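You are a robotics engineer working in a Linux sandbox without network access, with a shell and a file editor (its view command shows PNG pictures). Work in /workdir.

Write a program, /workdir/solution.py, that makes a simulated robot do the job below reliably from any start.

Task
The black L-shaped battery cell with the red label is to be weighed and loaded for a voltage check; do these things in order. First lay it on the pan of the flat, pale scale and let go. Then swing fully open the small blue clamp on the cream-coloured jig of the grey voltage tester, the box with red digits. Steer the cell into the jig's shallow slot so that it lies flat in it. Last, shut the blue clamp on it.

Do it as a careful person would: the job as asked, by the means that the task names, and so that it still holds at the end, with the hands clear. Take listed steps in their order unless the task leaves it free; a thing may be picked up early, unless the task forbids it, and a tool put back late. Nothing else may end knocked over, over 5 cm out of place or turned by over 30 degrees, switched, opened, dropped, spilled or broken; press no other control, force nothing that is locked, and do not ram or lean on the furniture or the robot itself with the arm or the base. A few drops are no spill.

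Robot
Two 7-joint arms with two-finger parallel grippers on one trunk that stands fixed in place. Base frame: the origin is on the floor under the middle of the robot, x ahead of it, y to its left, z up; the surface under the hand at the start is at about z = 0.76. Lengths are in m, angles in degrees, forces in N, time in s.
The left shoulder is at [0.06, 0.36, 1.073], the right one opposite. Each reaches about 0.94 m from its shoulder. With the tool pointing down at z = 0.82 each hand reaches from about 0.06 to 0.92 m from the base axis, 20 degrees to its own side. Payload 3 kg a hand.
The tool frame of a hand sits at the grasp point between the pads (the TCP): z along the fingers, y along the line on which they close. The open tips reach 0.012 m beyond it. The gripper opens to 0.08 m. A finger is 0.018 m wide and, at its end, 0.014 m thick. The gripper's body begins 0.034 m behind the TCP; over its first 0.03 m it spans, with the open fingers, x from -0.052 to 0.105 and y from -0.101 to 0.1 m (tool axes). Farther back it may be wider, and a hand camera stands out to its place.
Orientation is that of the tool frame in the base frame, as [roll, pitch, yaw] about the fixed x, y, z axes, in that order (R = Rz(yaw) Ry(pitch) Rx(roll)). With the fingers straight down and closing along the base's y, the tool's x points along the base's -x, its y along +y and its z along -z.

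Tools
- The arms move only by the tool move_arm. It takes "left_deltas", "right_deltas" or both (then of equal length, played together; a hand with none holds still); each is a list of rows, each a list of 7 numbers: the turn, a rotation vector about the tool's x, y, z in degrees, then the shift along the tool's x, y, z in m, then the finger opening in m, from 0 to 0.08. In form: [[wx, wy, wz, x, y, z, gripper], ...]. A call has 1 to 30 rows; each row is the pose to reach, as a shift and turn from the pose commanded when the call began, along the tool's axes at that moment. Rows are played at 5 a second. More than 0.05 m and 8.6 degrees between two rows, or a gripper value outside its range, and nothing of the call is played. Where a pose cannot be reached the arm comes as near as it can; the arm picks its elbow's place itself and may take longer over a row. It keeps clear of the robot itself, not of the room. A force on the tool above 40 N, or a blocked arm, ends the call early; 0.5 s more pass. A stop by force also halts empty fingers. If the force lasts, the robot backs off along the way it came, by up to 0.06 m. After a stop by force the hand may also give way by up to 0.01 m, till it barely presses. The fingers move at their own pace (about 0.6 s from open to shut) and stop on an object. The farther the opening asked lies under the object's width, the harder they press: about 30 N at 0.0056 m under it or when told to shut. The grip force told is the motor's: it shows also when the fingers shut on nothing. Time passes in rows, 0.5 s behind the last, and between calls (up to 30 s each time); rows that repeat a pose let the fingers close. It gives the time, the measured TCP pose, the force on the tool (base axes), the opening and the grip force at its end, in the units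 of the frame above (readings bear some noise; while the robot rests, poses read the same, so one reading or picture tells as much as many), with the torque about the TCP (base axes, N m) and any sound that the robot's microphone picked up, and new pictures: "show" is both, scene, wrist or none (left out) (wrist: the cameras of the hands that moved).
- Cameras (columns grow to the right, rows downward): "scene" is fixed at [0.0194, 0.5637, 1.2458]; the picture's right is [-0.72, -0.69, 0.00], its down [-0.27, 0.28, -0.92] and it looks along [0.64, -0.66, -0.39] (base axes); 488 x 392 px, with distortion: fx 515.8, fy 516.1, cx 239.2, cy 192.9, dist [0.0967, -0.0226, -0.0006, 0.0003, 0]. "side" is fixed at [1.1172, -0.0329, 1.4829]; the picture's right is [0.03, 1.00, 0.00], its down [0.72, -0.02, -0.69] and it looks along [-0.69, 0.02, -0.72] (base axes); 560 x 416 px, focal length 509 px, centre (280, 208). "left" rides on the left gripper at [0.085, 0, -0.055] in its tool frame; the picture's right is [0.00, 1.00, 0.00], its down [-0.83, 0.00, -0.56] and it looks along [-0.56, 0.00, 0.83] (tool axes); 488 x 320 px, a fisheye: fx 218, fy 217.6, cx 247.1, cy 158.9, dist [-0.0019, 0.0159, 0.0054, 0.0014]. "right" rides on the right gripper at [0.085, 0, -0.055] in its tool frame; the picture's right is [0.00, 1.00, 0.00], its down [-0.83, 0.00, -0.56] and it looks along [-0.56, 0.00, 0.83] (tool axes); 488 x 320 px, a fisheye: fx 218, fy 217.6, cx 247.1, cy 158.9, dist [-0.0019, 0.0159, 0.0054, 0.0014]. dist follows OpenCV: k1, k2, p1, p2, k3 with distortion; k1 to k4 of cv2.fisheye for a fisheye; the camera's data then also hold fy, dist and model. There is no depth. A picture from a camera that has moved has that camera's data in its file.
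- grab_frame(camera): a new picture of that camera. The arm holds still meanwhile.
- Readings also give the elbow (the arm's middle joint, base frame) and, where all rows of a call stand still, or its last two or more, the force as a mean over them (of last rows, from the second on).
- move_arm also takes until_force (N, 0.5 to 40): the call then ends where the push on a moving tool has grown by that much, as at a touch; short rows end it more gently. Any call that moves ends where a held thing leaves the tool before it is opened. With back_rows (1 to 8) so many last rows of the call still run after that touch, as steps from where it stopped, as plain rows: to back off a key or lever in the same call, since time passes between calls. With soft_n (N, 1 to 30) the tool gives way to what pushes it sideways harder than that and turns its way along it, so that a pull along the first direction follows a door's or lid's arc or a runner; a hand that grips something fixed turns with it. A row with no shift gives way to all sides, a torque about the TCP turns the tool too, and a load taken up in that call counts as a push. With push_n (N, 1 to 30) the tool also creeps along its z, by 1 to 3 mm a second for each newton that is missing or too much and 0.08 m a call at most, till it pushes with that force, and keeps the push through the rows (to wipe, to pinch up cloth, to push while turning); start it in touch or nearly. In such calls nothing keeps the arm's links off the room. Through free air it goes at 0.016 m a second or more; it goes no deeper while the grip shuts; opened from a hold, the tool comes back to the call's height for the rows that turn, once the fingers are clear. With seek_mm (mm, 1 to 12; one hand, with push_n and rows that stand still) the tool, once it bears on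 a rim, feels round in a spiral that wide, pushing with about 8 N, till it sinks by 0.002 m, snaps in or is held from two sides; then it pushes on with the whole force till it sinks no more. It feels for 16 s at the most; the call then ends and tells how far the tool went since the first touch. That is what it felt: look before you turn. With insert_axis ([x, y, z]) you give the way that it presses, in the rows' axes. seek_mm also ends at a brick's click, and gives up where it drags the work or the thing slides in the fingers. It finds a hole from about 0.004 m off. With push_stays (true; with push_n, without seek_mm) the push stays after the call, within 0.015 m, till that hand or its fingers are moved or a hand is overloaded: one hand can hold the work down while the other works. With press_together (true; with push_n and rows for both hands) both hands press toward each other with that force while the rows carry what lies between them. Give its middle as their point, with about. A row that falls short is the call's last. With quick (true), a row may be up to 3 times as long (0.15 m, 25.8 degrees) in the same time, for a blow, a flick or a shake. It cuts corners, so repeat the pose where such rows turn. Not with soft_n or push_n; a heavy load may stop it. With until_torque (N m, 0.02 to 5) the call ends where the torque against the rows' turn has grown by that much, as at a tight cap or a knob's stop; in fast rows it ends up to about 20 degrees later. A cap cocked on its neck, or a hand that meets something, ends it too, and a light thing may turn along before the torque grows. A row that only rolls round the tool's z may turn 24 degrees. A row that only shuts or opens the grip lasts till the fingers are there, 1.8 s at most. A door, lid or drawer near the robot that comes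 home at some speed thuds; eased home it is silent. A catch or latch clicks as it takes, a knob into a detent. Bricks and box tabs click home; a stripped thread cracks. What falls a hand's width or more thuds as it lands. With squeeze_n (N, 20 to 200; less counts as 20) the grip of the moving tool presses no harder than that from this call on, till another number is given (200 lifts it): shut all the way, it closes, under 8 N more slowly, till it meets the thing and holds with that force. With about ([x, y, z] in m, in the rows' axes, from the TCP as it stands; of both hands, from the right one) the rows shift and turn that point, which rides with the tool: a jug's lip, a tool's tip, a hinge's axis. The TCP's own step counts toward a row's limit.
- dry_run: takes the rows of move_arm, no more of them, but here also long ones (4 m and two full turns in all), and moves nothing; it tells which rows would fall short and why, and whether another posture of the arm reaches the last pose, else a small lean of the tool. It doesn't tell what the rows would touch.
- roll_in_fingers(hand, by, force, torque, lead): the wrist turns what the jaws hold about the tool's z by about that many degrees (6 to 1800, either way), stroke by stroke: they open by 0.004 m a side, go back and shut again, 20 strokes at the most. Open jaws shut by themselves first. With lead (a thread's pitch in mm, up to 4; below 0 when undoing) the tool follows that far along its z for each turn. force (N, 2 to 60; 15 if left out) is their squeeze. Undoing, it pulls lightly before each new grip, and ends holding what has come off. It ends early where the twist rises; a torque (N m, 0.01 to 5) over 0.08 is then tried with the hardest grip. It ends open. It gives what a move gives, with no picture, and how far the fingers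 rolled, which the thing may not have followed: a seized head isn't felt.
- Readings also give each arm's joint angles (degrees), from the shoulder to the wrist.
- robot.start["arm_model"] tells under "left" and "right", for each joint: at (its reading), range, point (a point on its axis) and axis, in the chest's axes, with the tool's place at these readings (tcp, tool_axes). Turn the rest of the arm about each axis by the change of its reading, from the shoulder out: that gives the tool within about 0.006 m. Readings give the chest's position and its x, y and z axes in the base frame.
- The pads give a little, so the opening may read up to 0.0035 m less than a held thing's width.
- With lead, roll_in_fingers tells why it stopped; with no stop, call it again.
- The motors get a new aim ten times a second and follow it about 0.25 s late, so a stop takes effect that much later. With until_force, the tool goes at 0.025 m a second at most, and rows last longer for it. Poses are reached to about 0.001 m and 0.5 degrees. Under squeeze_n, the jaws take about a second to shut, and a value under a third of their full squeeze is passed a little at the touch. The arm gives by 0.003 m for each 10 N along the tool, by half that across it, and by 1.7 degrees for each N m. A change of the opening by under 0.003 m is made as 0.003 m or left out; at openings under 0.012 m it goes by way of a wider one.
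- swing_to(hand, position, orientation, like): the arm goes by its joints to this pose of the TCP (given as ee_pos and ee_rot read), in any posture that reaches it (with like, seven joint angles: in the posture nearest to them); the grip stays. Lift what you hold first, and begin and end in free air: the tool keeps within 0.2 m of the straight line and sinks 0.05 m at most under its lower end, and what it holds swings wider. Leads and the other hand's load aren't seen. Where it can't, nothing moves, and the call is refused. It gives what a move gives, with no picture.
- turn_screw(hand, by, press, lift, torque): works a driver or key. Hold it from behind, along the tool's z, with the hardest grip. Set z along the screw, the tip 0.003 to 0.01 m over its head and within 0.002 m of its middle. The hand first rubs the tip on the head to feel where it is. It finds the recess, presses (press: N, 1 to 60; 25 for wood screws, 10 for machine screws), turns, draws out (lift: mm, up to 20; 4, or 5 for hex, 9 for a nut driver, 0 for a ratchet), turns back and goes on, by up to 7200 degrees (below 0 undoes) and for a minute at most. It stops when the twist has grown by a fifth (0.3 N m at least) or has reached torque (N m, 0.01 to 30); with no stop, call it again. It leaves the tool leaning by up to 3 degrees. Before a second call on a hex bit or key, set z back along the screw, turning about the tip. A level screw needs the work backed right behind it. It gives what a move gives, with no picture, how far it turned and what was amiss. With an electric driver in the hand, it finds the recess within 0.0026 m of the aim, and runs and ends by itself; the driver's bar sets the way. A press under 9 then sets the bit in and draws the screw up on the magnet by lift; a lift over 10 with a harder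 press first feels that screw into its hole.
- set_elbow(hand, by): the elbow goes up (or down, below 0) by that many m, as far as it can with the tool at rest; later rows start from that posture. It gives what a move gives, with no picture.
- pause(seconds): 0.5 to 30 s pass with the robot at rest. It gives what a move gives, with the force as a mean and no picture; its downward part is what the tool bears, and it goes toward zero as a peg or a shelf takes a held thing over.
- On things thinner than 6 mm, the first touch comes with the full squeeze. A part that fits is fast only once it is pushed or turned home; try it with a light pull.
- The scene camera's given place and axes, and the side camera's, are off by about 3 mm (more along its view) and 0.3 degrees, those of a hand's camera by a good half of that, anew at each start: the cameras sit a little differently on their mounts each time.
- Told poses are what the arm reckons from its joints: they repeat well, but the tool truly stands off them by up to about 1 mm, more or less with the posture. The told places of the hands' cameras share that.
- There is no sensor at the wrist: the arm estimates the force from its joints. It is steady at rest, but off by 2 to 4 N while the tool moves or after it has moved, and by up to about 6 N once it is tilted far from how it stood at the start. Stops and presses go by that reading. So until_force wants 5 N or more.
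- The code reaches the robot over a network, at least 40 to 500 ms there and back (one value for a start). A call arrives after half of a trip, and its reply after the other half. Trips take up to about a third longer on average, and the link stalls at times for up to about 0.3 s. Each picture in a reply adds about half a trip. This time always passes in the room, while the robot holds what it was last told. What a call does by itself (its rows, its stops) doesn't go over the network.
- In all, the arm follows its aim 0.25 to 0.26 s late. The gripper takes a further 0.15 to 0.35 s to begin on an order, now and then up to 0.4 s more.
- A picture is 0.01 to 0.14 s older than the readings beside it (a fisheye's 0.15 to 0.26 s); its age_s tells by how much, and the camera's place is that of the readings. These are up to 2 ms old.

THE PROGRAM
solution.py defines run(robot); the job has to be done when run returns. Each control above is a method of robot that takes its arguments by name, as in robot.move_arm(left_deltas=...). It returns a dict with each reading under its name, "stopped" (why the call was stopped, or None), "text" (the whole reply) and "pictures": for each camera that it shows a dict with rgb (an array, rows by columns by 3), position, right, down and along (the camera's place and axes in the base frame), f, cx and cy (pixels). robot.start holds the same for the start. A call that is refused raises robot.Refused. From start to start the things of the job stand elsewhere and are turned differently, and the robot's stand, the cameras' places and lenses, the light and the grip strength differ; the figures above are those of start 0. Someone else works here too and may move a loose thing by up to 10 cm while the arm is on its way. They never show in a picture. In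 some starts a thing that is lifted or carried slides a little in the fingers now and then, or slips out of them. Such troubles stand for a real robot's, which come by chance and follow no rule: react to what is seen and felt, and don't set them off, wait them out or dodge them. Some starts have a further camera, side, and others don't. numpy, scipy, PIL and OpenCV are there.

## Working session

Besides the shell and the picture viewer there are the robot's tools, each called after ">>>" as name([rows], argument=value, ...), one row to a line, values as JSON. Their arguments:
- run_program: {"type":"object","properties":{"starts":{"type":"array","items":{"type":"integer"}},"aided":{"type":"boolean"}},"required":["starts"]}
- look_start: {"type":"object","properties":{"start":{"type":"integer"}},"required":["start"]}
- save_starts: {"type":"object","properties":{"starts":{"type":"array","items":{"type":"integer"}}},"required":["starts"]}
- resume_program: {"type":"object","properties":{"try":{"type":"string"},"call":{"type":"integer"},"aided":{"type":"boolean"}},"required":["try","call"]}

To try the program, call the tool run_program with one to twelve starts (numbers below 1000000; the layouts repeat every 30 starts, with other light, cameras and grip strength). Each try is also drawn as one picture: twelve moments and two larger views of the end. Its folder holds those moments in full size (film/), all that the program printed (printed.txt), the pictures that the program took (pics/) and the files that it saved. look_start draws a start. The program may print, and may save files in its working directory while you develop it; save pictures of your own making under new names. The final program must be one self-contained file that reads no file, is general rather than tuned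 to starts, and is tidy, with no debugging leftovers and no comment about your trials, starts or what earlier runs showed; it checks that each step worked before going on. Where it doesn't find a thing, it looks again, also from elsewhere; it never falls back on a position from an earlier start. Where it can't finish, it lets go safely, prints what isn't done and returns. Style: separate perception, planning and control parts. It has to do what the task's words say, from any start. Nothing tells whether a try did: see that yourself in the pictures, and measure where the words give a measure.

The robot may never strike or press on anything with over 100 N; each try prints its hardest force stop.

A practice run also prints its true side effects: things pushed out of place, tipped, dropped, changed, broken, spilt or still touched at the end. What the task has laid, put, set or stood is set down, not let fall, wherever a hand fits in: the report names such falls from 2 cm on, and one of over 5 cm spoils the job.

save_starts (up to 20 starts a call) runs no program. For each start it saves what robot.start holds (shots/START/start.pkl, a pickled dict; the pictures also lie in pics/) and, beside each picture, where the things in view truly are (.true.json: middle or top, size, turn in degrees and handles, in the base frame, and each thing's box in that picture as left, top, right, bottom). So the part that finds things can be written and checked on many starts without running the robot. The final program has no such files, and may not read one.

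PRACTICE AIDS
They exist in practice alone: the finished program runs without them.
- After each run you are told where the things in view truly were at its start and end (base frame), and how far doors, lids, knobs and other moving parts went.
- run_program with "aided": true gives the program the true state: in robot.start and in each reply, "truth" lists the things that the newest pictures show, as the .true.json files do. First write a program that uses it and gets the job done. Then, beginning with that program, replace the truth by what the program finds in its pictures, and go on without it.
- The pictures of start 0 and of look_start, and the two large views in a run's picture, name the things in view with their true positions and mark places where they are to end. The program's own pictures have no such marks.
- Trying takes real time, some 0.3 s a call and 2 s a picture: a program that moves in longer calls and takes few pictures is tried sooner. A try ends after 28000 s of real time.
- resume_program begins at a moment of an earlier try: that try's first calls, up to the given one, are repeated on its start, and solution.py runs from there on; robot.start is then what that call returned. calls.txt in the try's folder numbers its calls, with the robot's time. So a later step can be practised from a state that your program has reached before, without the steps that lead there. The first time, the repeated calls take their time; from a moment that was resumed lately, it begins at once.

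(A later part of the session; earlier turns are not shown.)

View /workdir/v/b.png

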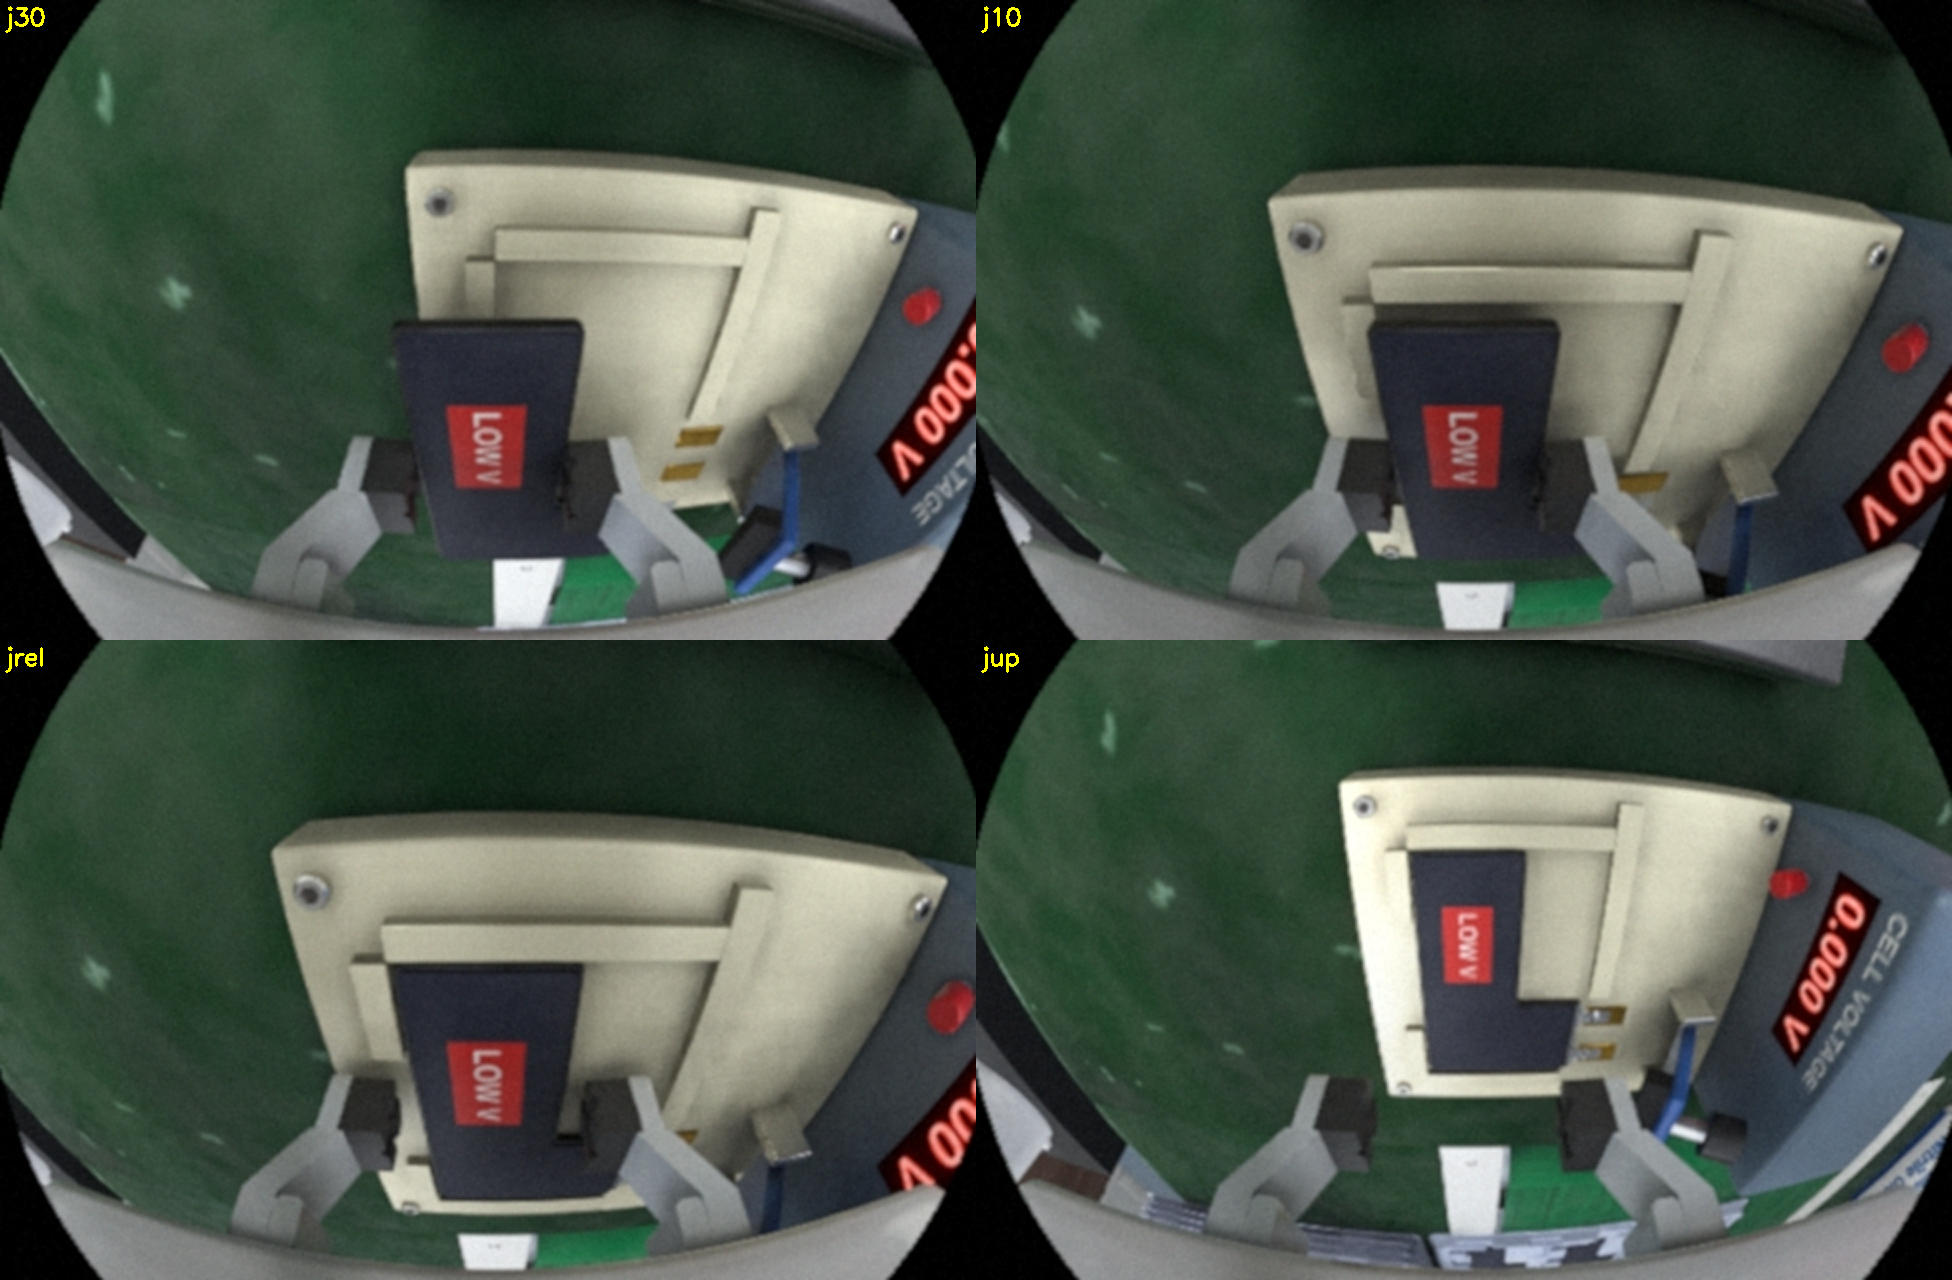

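View /workdir/v/c.png

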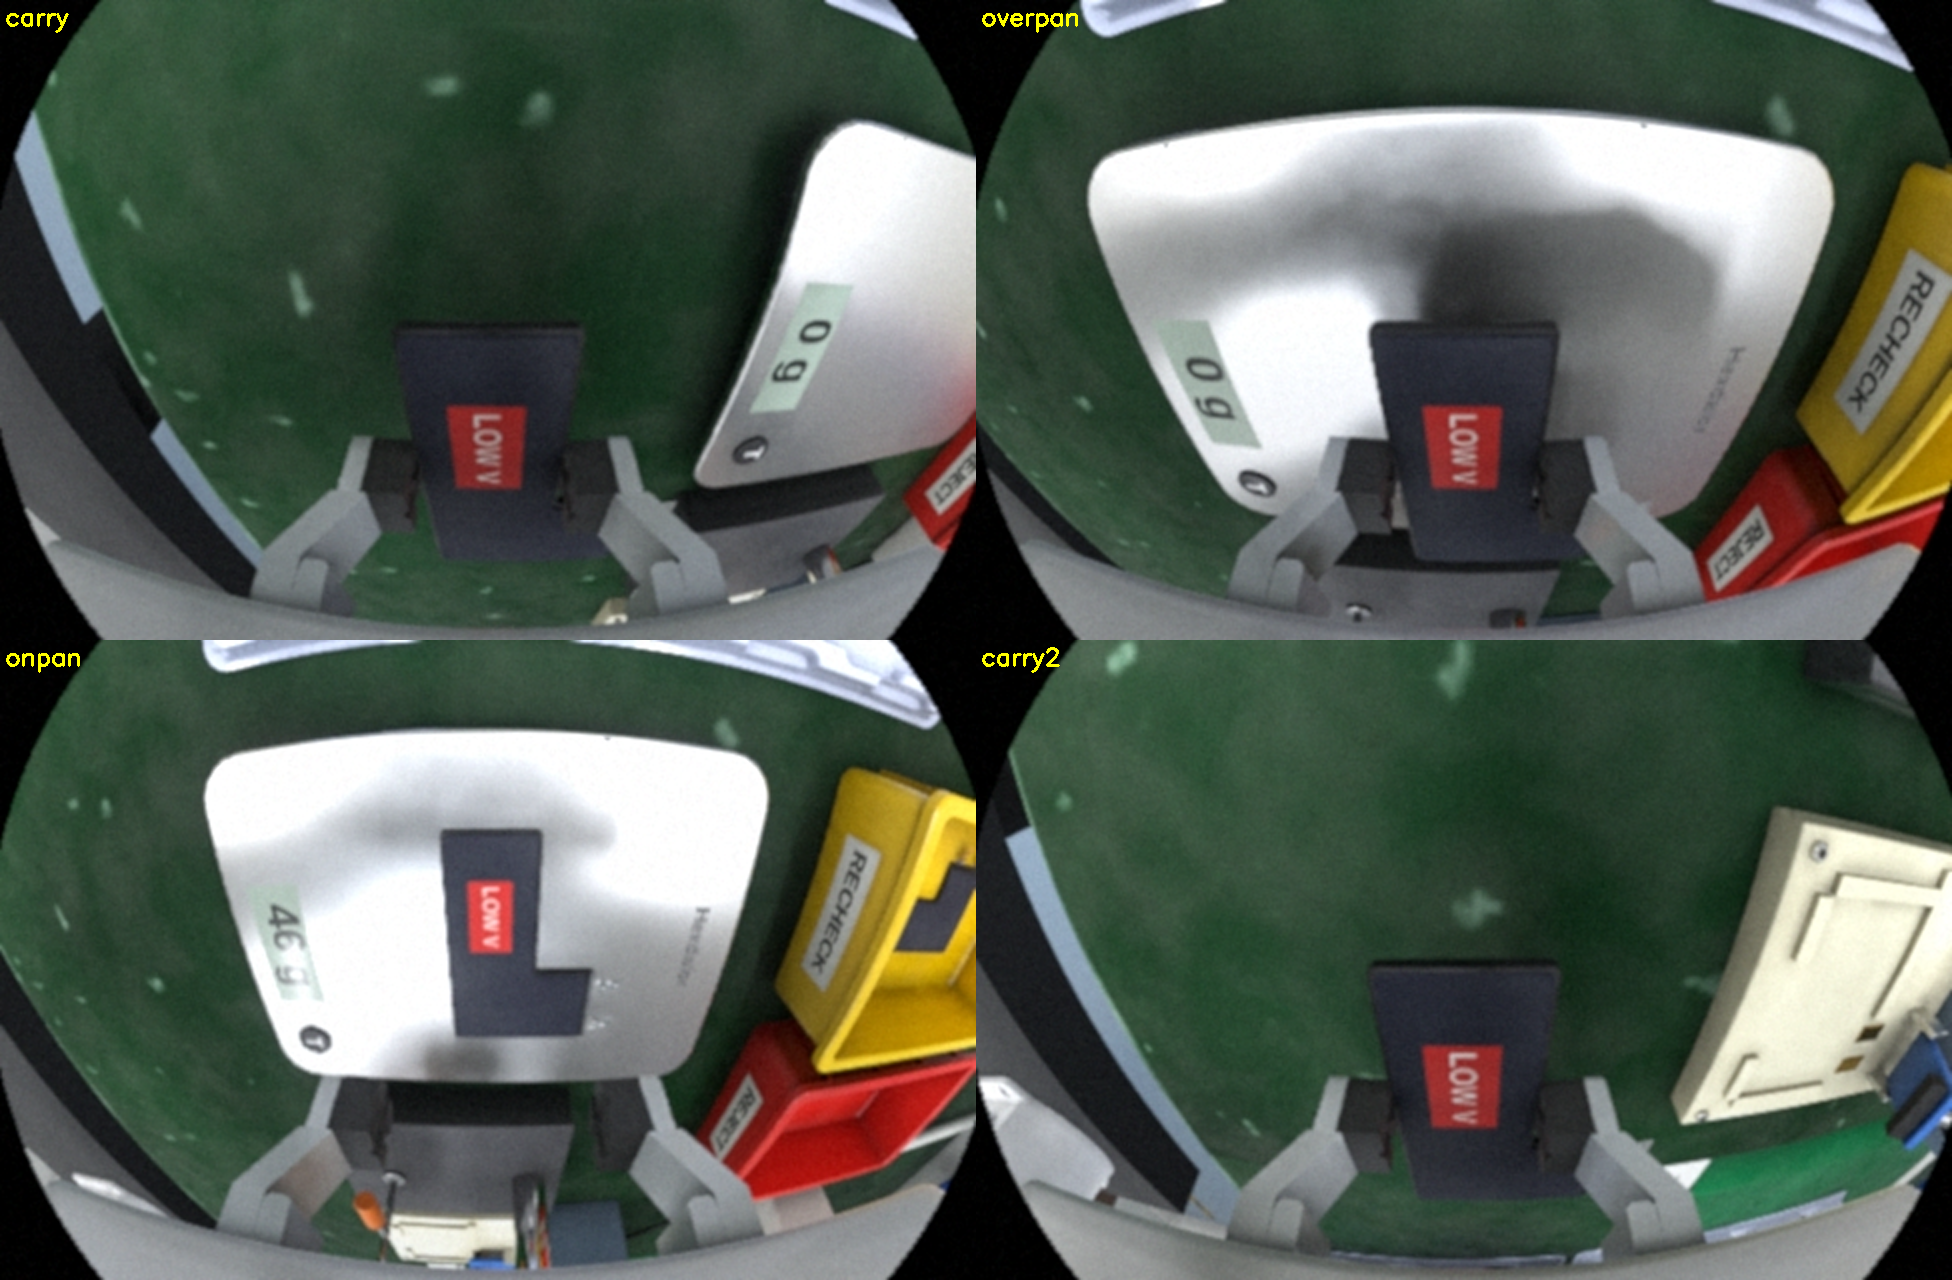

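View /workdir/v/a.png

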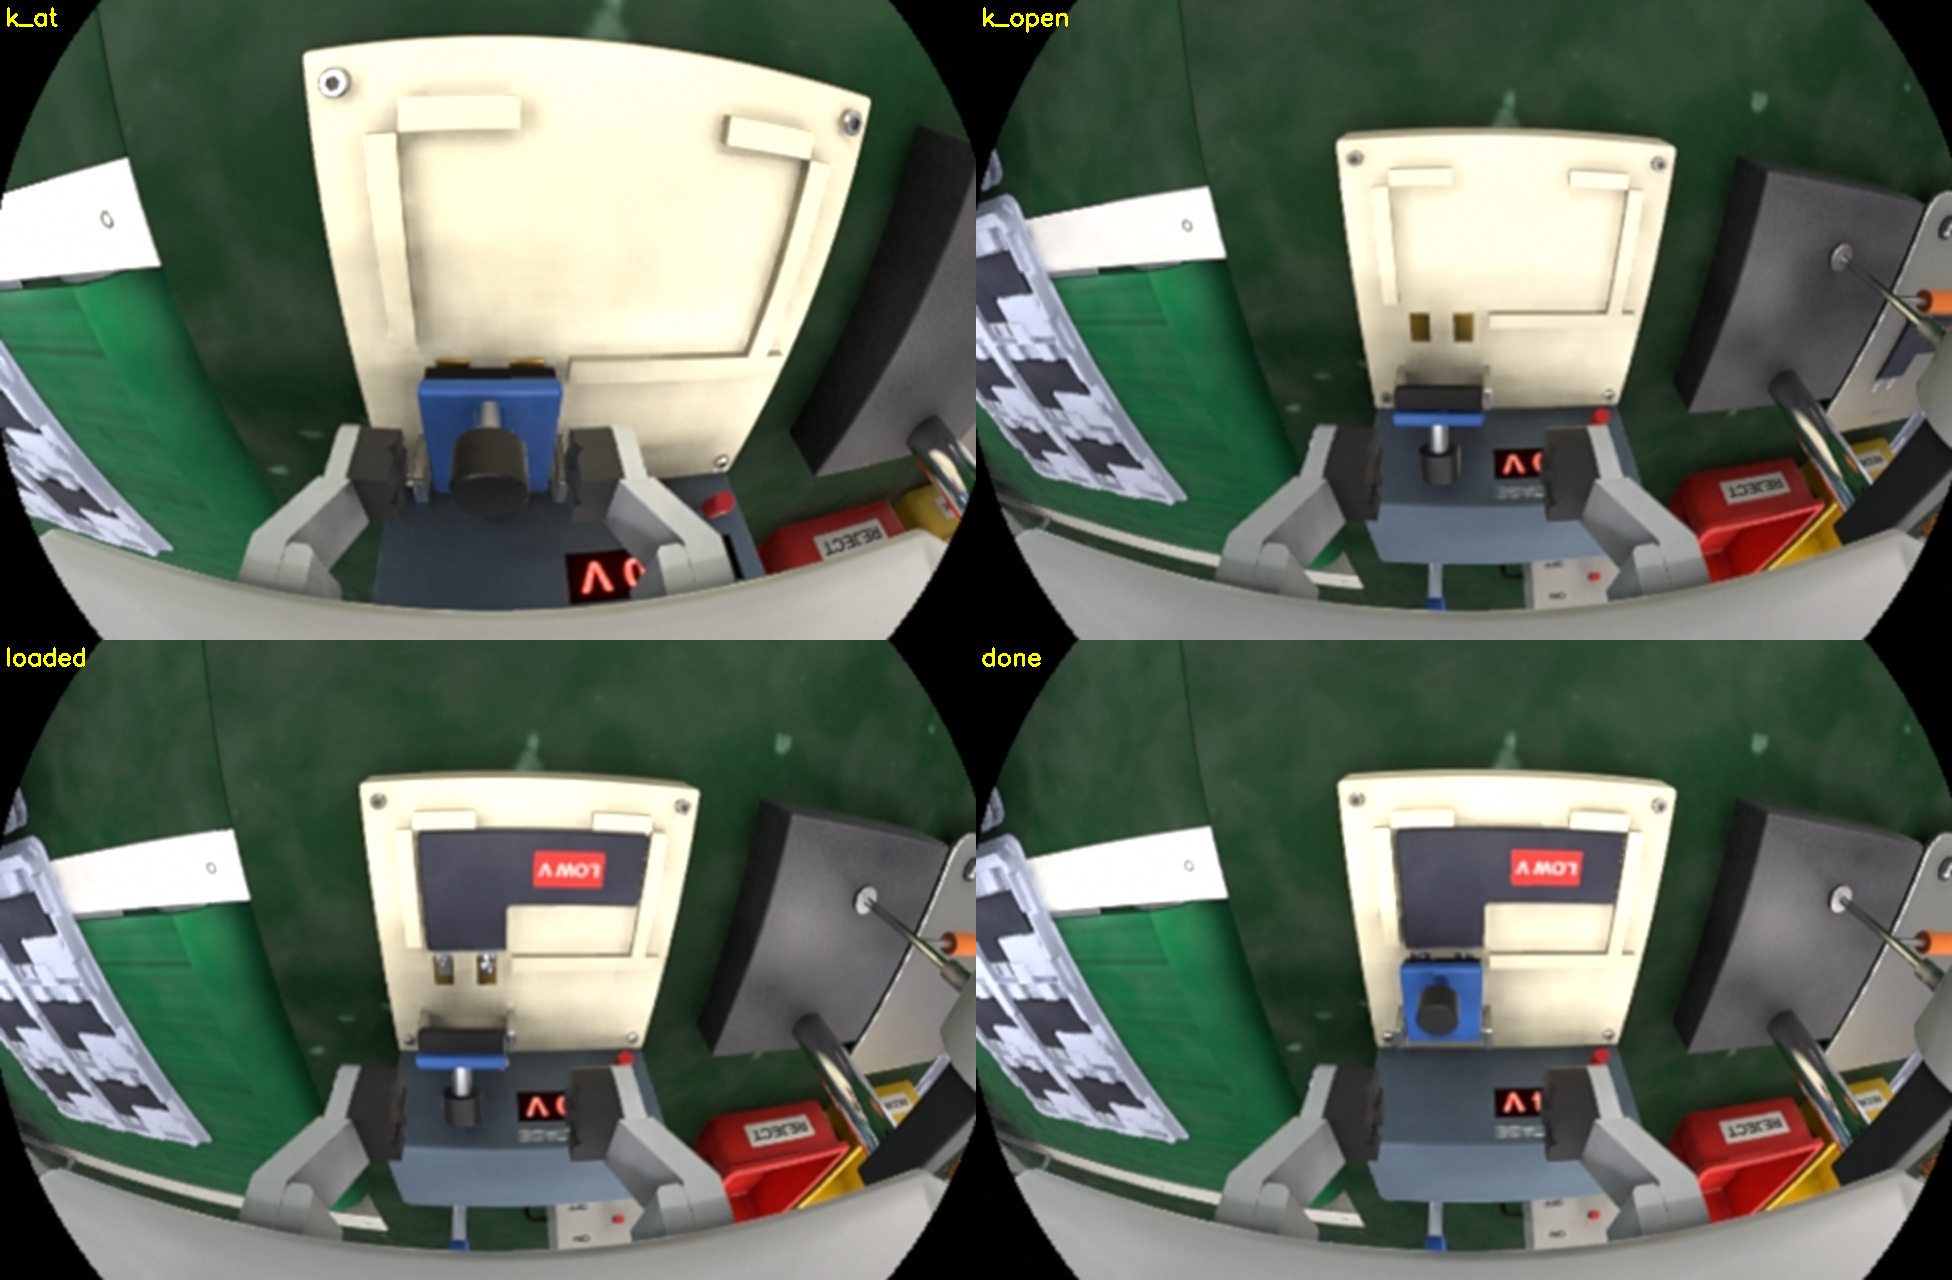

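```bash
cd /workdir && cat > dev/base.py <<'E'
import math, pickle
import numpy as np, cv2
from scipy.spatial.transform import Rotation as Rot
np.set_printoptions(precision=4,suppress=True)
def rot_of(rpy): return Rot.from_euler('xyz', rpy, degrees=True).as_matrix()
def Rz(a): return Rot.from_euler('z', a, degrees=True).as_matrix()
def Ry(a): return Rot.from_euler('y', a, degrees=True).as_matrix()
def Rx(a): return Rot.from_euler('x', a, degrees=True).as_matrix()
DOWN = np.diag([-1., 1., -1.])
def down(yaw=0., pitch=0.): return Rz(yaw) @ Ry(pitch) @ DOWN
PICS=[]; TRUTH={}; LOG=open('log.txt','w')
def log(*a): print(*a,file=LOG,flush=True)
def note(r):
    for t in r.get('truth',[]):
        n=t['name']
        if n in('battery cell','cell tabs'): continue
        TRUTH[n]=t
class Arm:
    def __init__(s, robot, side):
        s.robot, s.side = robot, side
        s.read(robot.start); s.grip = s.opening; s.cp,s.cR=s.p.copy(),s.R.copy(); s.yaw=0.; s.pitch=0.
    def read(s, r):
        s.last = r
        s.p = np.array(r[s.side+'_ee_pos']); s.R = rot_of(r[s.side+'_ee_rot'])
        s.opening = r[s.side+'_opening']; s.force = np.array(r[s.side+'_wrist_force'])
        s.q = r[s.side+'_joint angles']
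    def rows(s, poses):
        out = []
        for p, R, g in poses:
            out.append(list(Rot.from_matrix(s.cR.T @ R).as_rotvec(degrees=True)) + list(s.cR.T @ (p - s.cp)) + [g])
        return [[float(v) for v in r] for r in out]
    def play(s,poses,tag='',**kw):
        r = s.robot.move_arm(**{s.side+'_deltas': s.rows(poses)}, **kw)
        s.read(r)
        if r['stopped']:
            s.cp,s.cR=s.p.copy(),s.R.copy()
            y=math.degrees(math.atan2(-s.R[1,0],-s.R[0,0])); s.yaw+= (y-s.yaw+180)%360-180
        else: s.cp,s.cR=poses[-1][0].copy(),poses[-1][1].copy()
        extra=[l for l in r['text'].split('\n') if not l.startswith(('t:','left_','right_','chest','left joints','right joints','stopped in'))]
        log(s.side,tag,'t',r['t'],'p',s.p,'err',((s.p-poses[-1][0])*1000).round(1),Rot.from_matrix(s.R@poses[-1][1].T).as_rotvec(degrees=True).round(1),'F',s.force,'op',s.opening,r[s.side+'_grasp_force'],'q',s.q,r['stopped'],extra)
        return r
    def go(s, p=None, yaw=None, pitch=None, grip=None, step=0.04, turn=8., hold=0, tag='', **kw):
        p = s.cp.copy() if p is None else np.array(p, float)
        yaw=s.yaw if yaw is None else yaw; pitch=s.pitch if pitch is None else pitch
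        if grip is not None: s.grip = grip
        while True:
            n = max(1, math.ceil(np.linalg.norm(p - s.cp)/step), math.ceil(math.hypot(yaw-s.yaw,pitch-s.pitch)/turn))
            poses = [(s.cp + (p - s.cp)*k/n, down(s.yaw+(yaw-s.yaw)*k/n,s.pitch+(pitch-s.pitch)*k/n), s.grip) for k in range(1, n+1)]
            f=min(1,20/n)
            if f==1: poses += [poses[-1]]*hold
            else: poses=poses[:20]
            s.yaw+=(yaw-s.yaw)*f; s.pitch+=(pitch-s.pitch)*f
            r = s.play(poses,tag,**kw)
            if f==1 or r['stopped']: return r
    def snap(s,name):
        r = s.robot.grab_frame(camera=s.side); note(r)
        p=r['pictures'][s.side]; PICS.append((name,p,s.p.copy(),s.R.copy(),dict(TRUTH),s.side,s.opening,[t['name'] for t in r.get('truth',[])])); pickle.dump(PICS,open('pics.pkl','wb'))
        for t in r.get('truth',[]):
            if t['name'] in('red-flagged battery cell','blue tester clamp','small steel-top scale'): log('   ',name,t['name'][:5],{k:v for k,v in t.items() if k in('centre','yaw','tilt','now','foot_top_z')})
        return p
E
cat > solution.py <<'E'
import sys; sys.path.insert(0,'/workdir/dev')
from base import *
def run(robot):
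    note(robot.start); T=TRUTH
    L,R=Arm(robot,'left'),Arm(robot,'right')
    G=np.array([-0.010,-0.0135,0]); Z=np.array([0,0,1.]); CN='red-flagged battery cell'
    R.go([0.45,-0.2,1.08],0,15); L.go([0.45,0.2,1.08],0,15); L.snap('surveyL'); R.snap('surveyR')
    R.go([0.38,-0.45,1.08],0,0)
    jig=np.array(T['tester jig']['top'])
    def pick(tag):
        for k in range(4):
            c=np.array(T[CN]['centre']); cy=T[CN]['yaw']; z=T[CN]['foot_top_z'][0]
            g=c+Rz(cy)@G; g[2]=z+0.012
            phi=math.degrees(math.atan2(0.36-g[1],g[0]-0.06))
            yaw=(cy+phi+222)%360-222-phi
            if L.cp[2]>0.95: L.go([g[0],g[1],1.0],yaw,0,grip=0.06)
            L.go(g+Z*0.08,yaw,0,grip=0.06,tag='above'); L.snap(tag+'above')
            if np.linalg.norm(np.array(T[CN]['centre'])-c)>0.003: print('MOVED before above',c,T[CN]); continue
            L.go(g+Z*0.015,tag='near'); L.snap(tag+'near')
            if np.linalg.norm(np.array(T[CN]['centre'])-c)>0.003: print('MOVED before near',c,T[CN]); L.go(L.cp+Z*0.06); continue
            r=L.go(g-Z*0.005,step=0.003,until_force=6,tag='touch')
            L.go(L.cp+Z*0.0003,grip=0.0,squeeze_n=25,hold=2,tag='shut')
            r=L.go([L.cp[0],L.cp[1],0.808],step=0.015,tag='lift'); L.snap(tag+'lifted')
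            if L.opening>0.03 and not r['stopped']: return
            print('FAILED pick',r['stopped'],L.opening,T[CN]); L.go(L.cp+Z*0.06,grip=0.06); L.snap(tag+'lost')
    def carry(tag,goal):
        for k in range(3):
            pick(tag); lane=jig[0]-0.19
            ok=True
            for p,y in (([min(lane,L.cp[0]),L.cp[1],0.808],None),([lane,goal()[1],0.808],-90),([goal()[0]-0.12,goal()[1],0.808],-90)):
                r=L.go(p,y,tag='carry')
                if r['stopped'] or L.opening<0.03: ok=False; break
            if ok:
                L.snap(tag+'front'); r=L.go([*goal()[:2],0.806],tag='over'); L.snap(tag+'over')
                if not r['stopped'] and L.opening>0.03: return
            print('LOST',r['stopped'],L.opening); L.go(L.cp+Z*0.1,grip=0.06); L.snap(tag+'lost'); print(T[CN])
    def held(): 
        h=L.R.T@(np.array(T[CN]['centre'])-L.p); print('held',h*1000,T[CN]['yaw']-L.yaw,T[CN]['tilt']); return h
    pan=lambda: np.array(T['small steel-top scale pan']['top'])+Rz(-90)@G+Z*0.012
    carry('A',pan); held()
    L.go(pan()-Z*0.005,step=0.003,until_force=6,tag='touch')
    L.go(L.cp+Z*0.0003,grip=0.05,hold=2,tag='open')
    L.go(L.cp+Z*0.08); L.snap('onpan')
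    piv=jig+[0.073,-0.031,0.014]; k0=np.array([-0.036,0,0.027])
    def inspect(tag):
        if R.cp[2]>1: R.go(jig+[-0.02,-0.02,0.23])
        R.go(jig+[-0.01,-0.02,0.10],grip=0.08); R.snap(tag)
    def swing(a0,a1,tag):
        R.go(piv+Ry(a0)@k0+Z*0.045,grip=0.04); R.go(piv+Ry(a0)@k0,step=0.02)
        R.go(grip=0.0,squeeze_n=20,hold=2,tag='shut')
        R.play([(piv+Ry(a)@k0,down(0),0.0) for a in np.linspace(a0,a1,12)[1:]],tag='swing')
        R.go(grip=0.04,hold=2,tag='open'); R.go(R.cp+Z*0.05); inspect(tag)
    inspect('jig0')
    mid=np.random.uniform(5,57)
    swing(0,mid,'jigmid'); swing(T['blue tester clamp']['now'],65,'jigopen')
    R.go(R.cp+Z*0.12); R.go([0.38,-0.45,1.08])
    carry('B',lambda: jig+Rz(-90)@G+Z*0.012); h=held()
    g=jig-(L.R@h); g[2]=0.799
    L.go(g); L.snap('hover'); held()
    L.go(g-Z*0.014,step=0.002,until_force=6,tag='touch'); L.snap('seated')
    L.go(L.cp+Z*0.0003,grip=0.045,hold=2,tag='open')
    L.go(L.cp+Z*0.06); L.snap('jup')
    L.go([jig[0]-0.2,L.cp[1],0.9]); L.go([0.45,0.3,1.05])
    inspect('loaded'); swing(62,-2,'done')
E
```

```text
(no output)
```

>>> run_program(starts=[1,2,3,4,5,7,8,9,16,18,23,29], aided=true)

```text
start 1: the program ran to its end; ended at 130 s after 79 calls; force stops 0; side effects: none; picture: runs/006_start1/film.png
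truly, at the start (base frame, m): red-flagged battery cell middle [0.415, 0.045, 0.762], turned -76.0 degrees; small steel-top scale pan top [0.718, 0.275, 0.778], turned -90.0 degrees; blue tester clamp middle [0.698, -0.111, 0.796], turned to -0.0 degrees (shut 0.0, open 62.0); tester jig top [0.65, -0.08, 0.778], turned -90.0 degrees; gauge zero key middle [0.62, 0.1, 0.921], slid to -0.0 (shut 0.0, open 0.002); small steel-top scale tare button middle [0.614, 0.22, 0.779], slid to -0.0 (shut 0.0, open 0.002); small steel-top scale middle [0.7, 0.275, 0.769], turned -90.0 degrees; orange gauge lifter middle [0.638, 0.125, 0.828], slid to -0.0 (shut 0.0, open 0.02); thickness gauge middle [0.675, 0.1, 0.855], turned -90.0 degrees; battery cell middle [0.524, -0.473, 0.862], turned -89.0 degrees; cell tabs middle [0.562, -0.503, 0.863], turned to 17.4 degrees (shut 0.0, open 20.0); cell tabs middle [0.463, -0.505, 0.863], turned to 17.4 degrees (shut 0.0, open 20.0); cell tray middle [0.755, 0.525, 0.766], turned -90.0 degrees; battery cell middle [0.425, -0.475, 0.862], turned -88.0 degrees; battery cell middle [0.666, -0.465, 0.767], turned -88.0 degrees; cell tray middle [0.426, -0.537, 0.861], turned -89.0 degrees
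truly, at the end (base frame, m): red-flagged battery cell middle [0.649, -0.08, 0.78], turned -90.0 degrees; small steel-top scale pan top [0.718, 0.275, 0.778], turned -90.0 degrees; blue tester clamp middle [0.698, -0.111, 0.796], turned to 0.8 degrees (shut 0.0, open 62.0); tester jig top [0.65, -0.08, 0.778], turned -90.0 degrees; cell tabs middle [0.686, -0.11, 0.78], turned to -0.1 degrees (shut 0.0, open 20.0); tester power switch middle [0.737, -0.028, 0.801], turned to 22.0 degrees (shut -22.0, open 22.0); thickness gauge middle [0.675, 0.1, 0.855], turned -90.0 degrees; orange gauge lifter middle [0.638, 0.125, 0.828], slid to -0.0 (shut 0.0, open 0.02); line breaker middle [0.917, 0.005, 0.82], turned to 22.0 degrees (shut -22.0, open 22.0); red air valve middle [0.944, -0.13, 0.953], turned to 0.0 degrees (shut 0.0, open 90.0); small steel-top scale tare button middle [0.614, 0.22, 0.779], slid to -0.0 (shut 0.0, open 0.002); small steel-top scale middle [0.7, 0.275, 0.769], turned -90.0 degrees; battery cell middle [0.666, -0.465, 0.767], turned -88.0 degrees; battery cell middle [0.524, -0.473, 0.862], turned -89.0 degrees; battery cell middle [0.765, -0.461, 0.767], turned -88.0 degrees; reject bin middle [0.95, 0.15, 0.79], turned -90.0 degrees
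truly, parts that move: blue tester clamp turns from 0 (shut) to 62 (open) degrees: -0 at the start, -0 to 62 on the way, 0.8 at the end; gauge zero key slides from 0 (shut) to 2 (open) mm: -0 at the start, -0 to -0 on the way, -0 at the end; small steel-top scale tare button slides from 0 (shut) to 2 (open) mm: -0 at the start, -0 to -0 on the way, -0 at the end; orange gauge lifter slides from 0 (shut) to 20 (open) mm: -0 at the start, -0 to -0 on the way, -0 at the end; cell tabs turns from 0 (shut) to 20 (open) degrees: 17.4 at the start, 17.4 to 17.4 on the way, 17.4 at the end; cell tabs turns from 0 (shut) to 20 (open) degrees: 17.4 at the start, 17.4 to 17.4 on the way, 17.4 at the end; cell tabs turns from 0 (shut) to 20 (open) degrees: 17.4 at the start, 17.4 to 17.4 on the way, 17.4 at the end; cell tabs turns from 0 (shut) to 20 (open) degrees: -0 at the start, -0 to -0 on the way, -0 at the end
held [-10.7     12.1612  11.1425] 0.0 0
held [-9.4541 12.0666  9.7625] 0.0 0
held [-9.6349 12.4506  9.8   ] 0.0 0

start 2: the program ran to its end; ended at 126 s after 79 calls; force stops 0; side effects: none; picture: runs/006_start2/film.png
truly, at the start (base frame, m): red-flagged battery cell middle [0.426, -0.111, 0.762], turned -61.0 degrees; small steel-top scale pan top [0.768, 0.275, 0.778], turned -90.0 degrees; blue tester clamp middle [0.748, -0.111, 0.796], turned to -0.0 degrees (shut 0.0, open 62.0); tester jig top [0.7, -0.08, 0.778], turned -90.0 degrees; gauge zero key middle [0.67, 0.1, 0.921], slid to -0.0 (shut 0.0, open 0.002); orange gauge lifter middle [0.688, 0.125, 0.828], slid to -0.0 (shut 0.0, open 0.02); battery cell middle [0.574, -0.473, 0.862], turned -89.0 degrees; small steel-top scale tare button middle [0.664, 0.22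, 0.779], slid to -0.0 (shut 0.0, open 0.002); cell tabs middle [0.612, -0.503, 0.863], turned to 17.4 degrees (shut 0.0, open 20.0); thickness gauge middle [0.725, 0.1, 0.855], turned -90.0 degrees; cell tabs middle [0.513, -0.505, 0.863], turned to 17.4 degrees (shut 0.0, open 20.0); small steel-top scale middle [0.75, 0.275, 0.769], turned -90.0 degrees; battery cell middle [0.475, -0.475, 0.862], turned -88.0 degrees; cell tabs middle [0.473, -0.12, 0.762], turned to -0.0 degrees (shut 0.0, open 20.0); battery cell middle [0.716, -0.465, 0.767], turned -88.0 degrees; cell tray middle [0.476, -0.537, 0.861], turned -89.0 degrees
truly, at the end (base frame, m): red-flagged battery cell middle [0.701, -0.081, 0.78], turned -90.0 degrees; small steel-top scale pan top [0.768, 0.275, 0.778], turned -90.0 degrees; blue tester clamp middle [0.748, -0.111, 0.796], turned to 0.8 degrees (shut 0.0, open 62.0); tester jig top [0.7, -0.08, 0.778], turned -90.0 degrees; cell tabs middle [0.738, -0.111, 0.78], turned to -0.1 degrees (shut 0.0, open 20.0); tester power switch middle [0.787, -0.028, 0.801], turned to 22.0 degrees (shut -22.0, open 22.0); thickness gauge middle [0.725, 0.1, 0.855], turned -90.0 degrees; orange gauge lifter middle [0.688, 0.125, 0.828], slid to -0.0 (shut 0.0, open 0.02); red air valve middle [0.994, -0.13, 0.953], turned to 0.0 degrees (shut 0.0, open 90.0); small steel-top scale tare button middle [0.664, 0.22, 0.779], slid to -0.0 (shut 0.0, open 0.002); battery cell middle [0.716, -0.465, 0.767], turned -88.0 degrees; small steel-top scale middle [0.75, 0.275, 0.769], turned -90.0 degrees; battery cell middle [0.574, -0.473, 0.862], turned -89.0 degrees; battery cell middle [0.815, -0.461, 0.767], turned -88.0 degrees; reject bin middle [1.0, 0.15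, 0.79], turned -90.0 degrees; cell tabs middle [0.754, -0.494, 0.767], turned to -0.0 degrees (shut 0.0, open 20.0)
truly, parts that move: blue tester clamp turns from 0 (shut) to 62 (open) degrees: -0 at the start, -0 to 62 on the way, 0.8 at the end; gauge zero key slides from 0 (shut) to 2 (open) mm: -0 at the start, -0 to -0 on the way, -0 at the end; orange gauge lifter slides from 0 (shut) to 20 (open) mm: -0 at the start, -0 to -0 on the way, -0 at the end; small steel-top scale tare button slides from 0 (shut) to 2 (open) mm: -0 at the start, -0 to -0 on the way, -0 at the end; cell tabs turns from 0 (shut) to 20 (open) degrees: 17.4 at the start, 17.4 to 17.4 on the way, 17.4 at the end; cell tabs turns from 0 (shut) to 20 (open) degrees: 17.4 at the start, 17.4 to 17.4 on the way, 17.4 at the end; cell tabs turns from 0 (shut) to 20 (open) degrees: -0 at the start, -0 to -0 on the way, -0 at the end; tester power switch turns from -22 (shut) to 22 (open) degrees: 22 at the start, 22 to 22 on the way, 22 at the end
held [-10.1187  11.9721  10.7968] 0.0 0
held [-10.2019  12.2281  10.7858] 0.0 0
held [-9.7026 13.0496  9.7662] 0.0 0

start 3: the program ran to its end; ended at 219 s after 146 calls; force stops 1, the hardest at 40 N; side effects: none; picture: runs/006_start3/film.png
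truly, at the start (base frame, m): red-flagged battery cell middle [0.533, 0.166, 0.762], turned 102.0 degrees; small steel-top scale pan top [0.718, 0.225, 0.778], turned -90.0 degrees; blue tester clamp middle [0.698, -0.161, 0.796], turned to -0.0 degrees (shut 0.0, open 62.0); tester jig top [0.65, -0.13, 0.778], turned -90.0 degrees; gauge zero key middle [0.62, 0.05, 0.921], slid to -0.0 (shut 0.0, open 0.002); orange gauge lifter middle [0.638, 0.075, 0.828], slid to -0.0 (shut 0.0, open 0.02); small steel-top scale tare button middle [0.614, 0.17, 0.779], slid to -0.0 (shut 0.0, open 0.002); cell tabs middle [0.49, 0.188, 0.762], turned to -0.0 degrees (shut 0.0, open 20.0); small steel-top scale middle [0.7, 0.225, 0.769], turned -90.0 degrees; thickness gauge middle [0.675, 0.05, 0.855], turned -90.0 degrees; tester power switch middle [0.737, -0.078, 0.801], turned to 22.0 degrees (shut -22.0, open 22.0); battery cell middle [0.524, -0.523, 0.862], turned -89.0 degrees; battery cell middle [0.425, -0.525, 0.862], turned -88.0 degrees; cell tabs middle [0.562, -0.553, 0.863], turned to 17.4 degrees (shut 0.0, open 20.0); cell tabs middle [0.463, -0.555, 0.863], turned to 17.4 degrees (shut 0.0, open 20.0); battery cell middle [0.326, -0.528, 0.862], turned -89.0 degrees
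truly, at the end (base frame, m): red-flagged battery cell middle [0.533, 0.166, 0.762], turned 102.0 degrees; small steel-top scale pan top [0.718, 0.225, 0.778], turned -90.0 degrees; blue tester clamp middle [0.698, -0.161, 0.796], turned to -0.0 degrees (shut 0.0, open 62.0); tester jig top [0.65, -0.13, 0.778], turned -90.0 degrees; tester power switch middle [0.737, -0.078, 0.801], turned to 22.0 degrees (shut -22.0, open 22.0); gauge zero key middle [0.62, 0.05, 0.921], slid to -0.0 (shut 0.0, open 0.002); thickness gauge middle [0.675, 0.05, 0.855], turned -90.0 degrees; orange gauge lifter middle [0.638, 0.075, 0.828], slid to -0.0 (shut 0.0, open 0.02); line breaker middle [0.917, -0.045, 0.82], turned to 22.0 degrees (shut -22.0, open 22.0); cell tabs middle [0.49, 0.188, 0.762], turned to -0.0 degrees (shut 0.0, open 20.0); red air valve middle [0.944, -0.18, 0.953], turned to 0.0 degrees (shut 0.0, open 90.0); small steel-top scale tare button middle [0.614, 0.17, 0.779], slid to -0.0 (shut 0.0, open 0.002); small steel-top scale middle [0.7, 0.225, 0.769], turned -90.0 degrees; battery cell middle [0.666, -0.515, 0.767], turned -88.0 degrees; battery cell middle [0.524, -0.523, 0.862], turned -89.0 degrees; battery cell middle [0.765, -0.511, 0.767], turned -88.0 degrees
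truly, parts that move: blue tester clamp turns from 0 (shut) to 62 (open) degrees: -0 at the start, -0 to 62 on the way, -0 at the end; gauge zero key slides from 0 (shut) to 2 (open) mm: -0 at the start, -0 to -0 on the way, -0 at the end; orange gauge lifter slides from 0 (shut) to 20 (open) mm: -0 at the start, -0 to -0 on the way, -0 at the end; small steel-top scale tare button slides from 0 (shut) to 2 (open) mm: -0 at the start, -0 to -0 on the way, -0 at the end; cell tabs turns from 0 (shut) to 20 (open) degrees: -0 at the start, -0 to -0 on the way, -0 at the end; tester power switch turns from -22 (shut) to 22 (open) degrees: 22 at the start, 22 to 22 on the way, 22 at the end; cell tabs turns from 0 (shut) to 20 (open) degrees: 17.4 at the start, 17.4 to 17.4 on the way, 17.4 at the end; cell tabs turns from 0 (shut) to 20 (open) degrees: 17.4 at the start, 17.4 to 17.4 on the way, 17.4 at the end
FAILED pick None 0.0 {'name': 'red-flagged battery cell', 'centre': [0.533, 0.166, 0.762], 'size': [0.098, 0.061, 0.004], 'yaw': 102.0, 'tilt': 0, 'foot_top_z': [0.76, 0.764]}
FAILED pick None 0.0004 {'name': 'red-flagged battery cell', 'centre': [0.533, 0.166, 0.762], 'size': [0.098, 0.061, 0.004], 'yaw': 102.0, 'tilt': 0, 'foot_top_z': [0.76, 0.764]}
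FAILED pick None 0.0 {'name': 'red-flagged battery cell', 'centre': [0.533, 0.166, 0.762], 'size': [0.098, 0.061, 0.004], 'yaw': 102.0, 'tilt': 0, 'foot_top_z': [0.76, 0.764]}
FAILED pick None 0.0 {'name': 'red-flagged battery cell', 'centre': [0.533, 0.166, 0.762], 'size': [0.098, 0.061, 0.004], 'yaw': 102.0, 'tilt': 0, 'foot_top_z': [0.76, 0.764]}
held [ -68.7    -170.391    43.7791] 192.0 0
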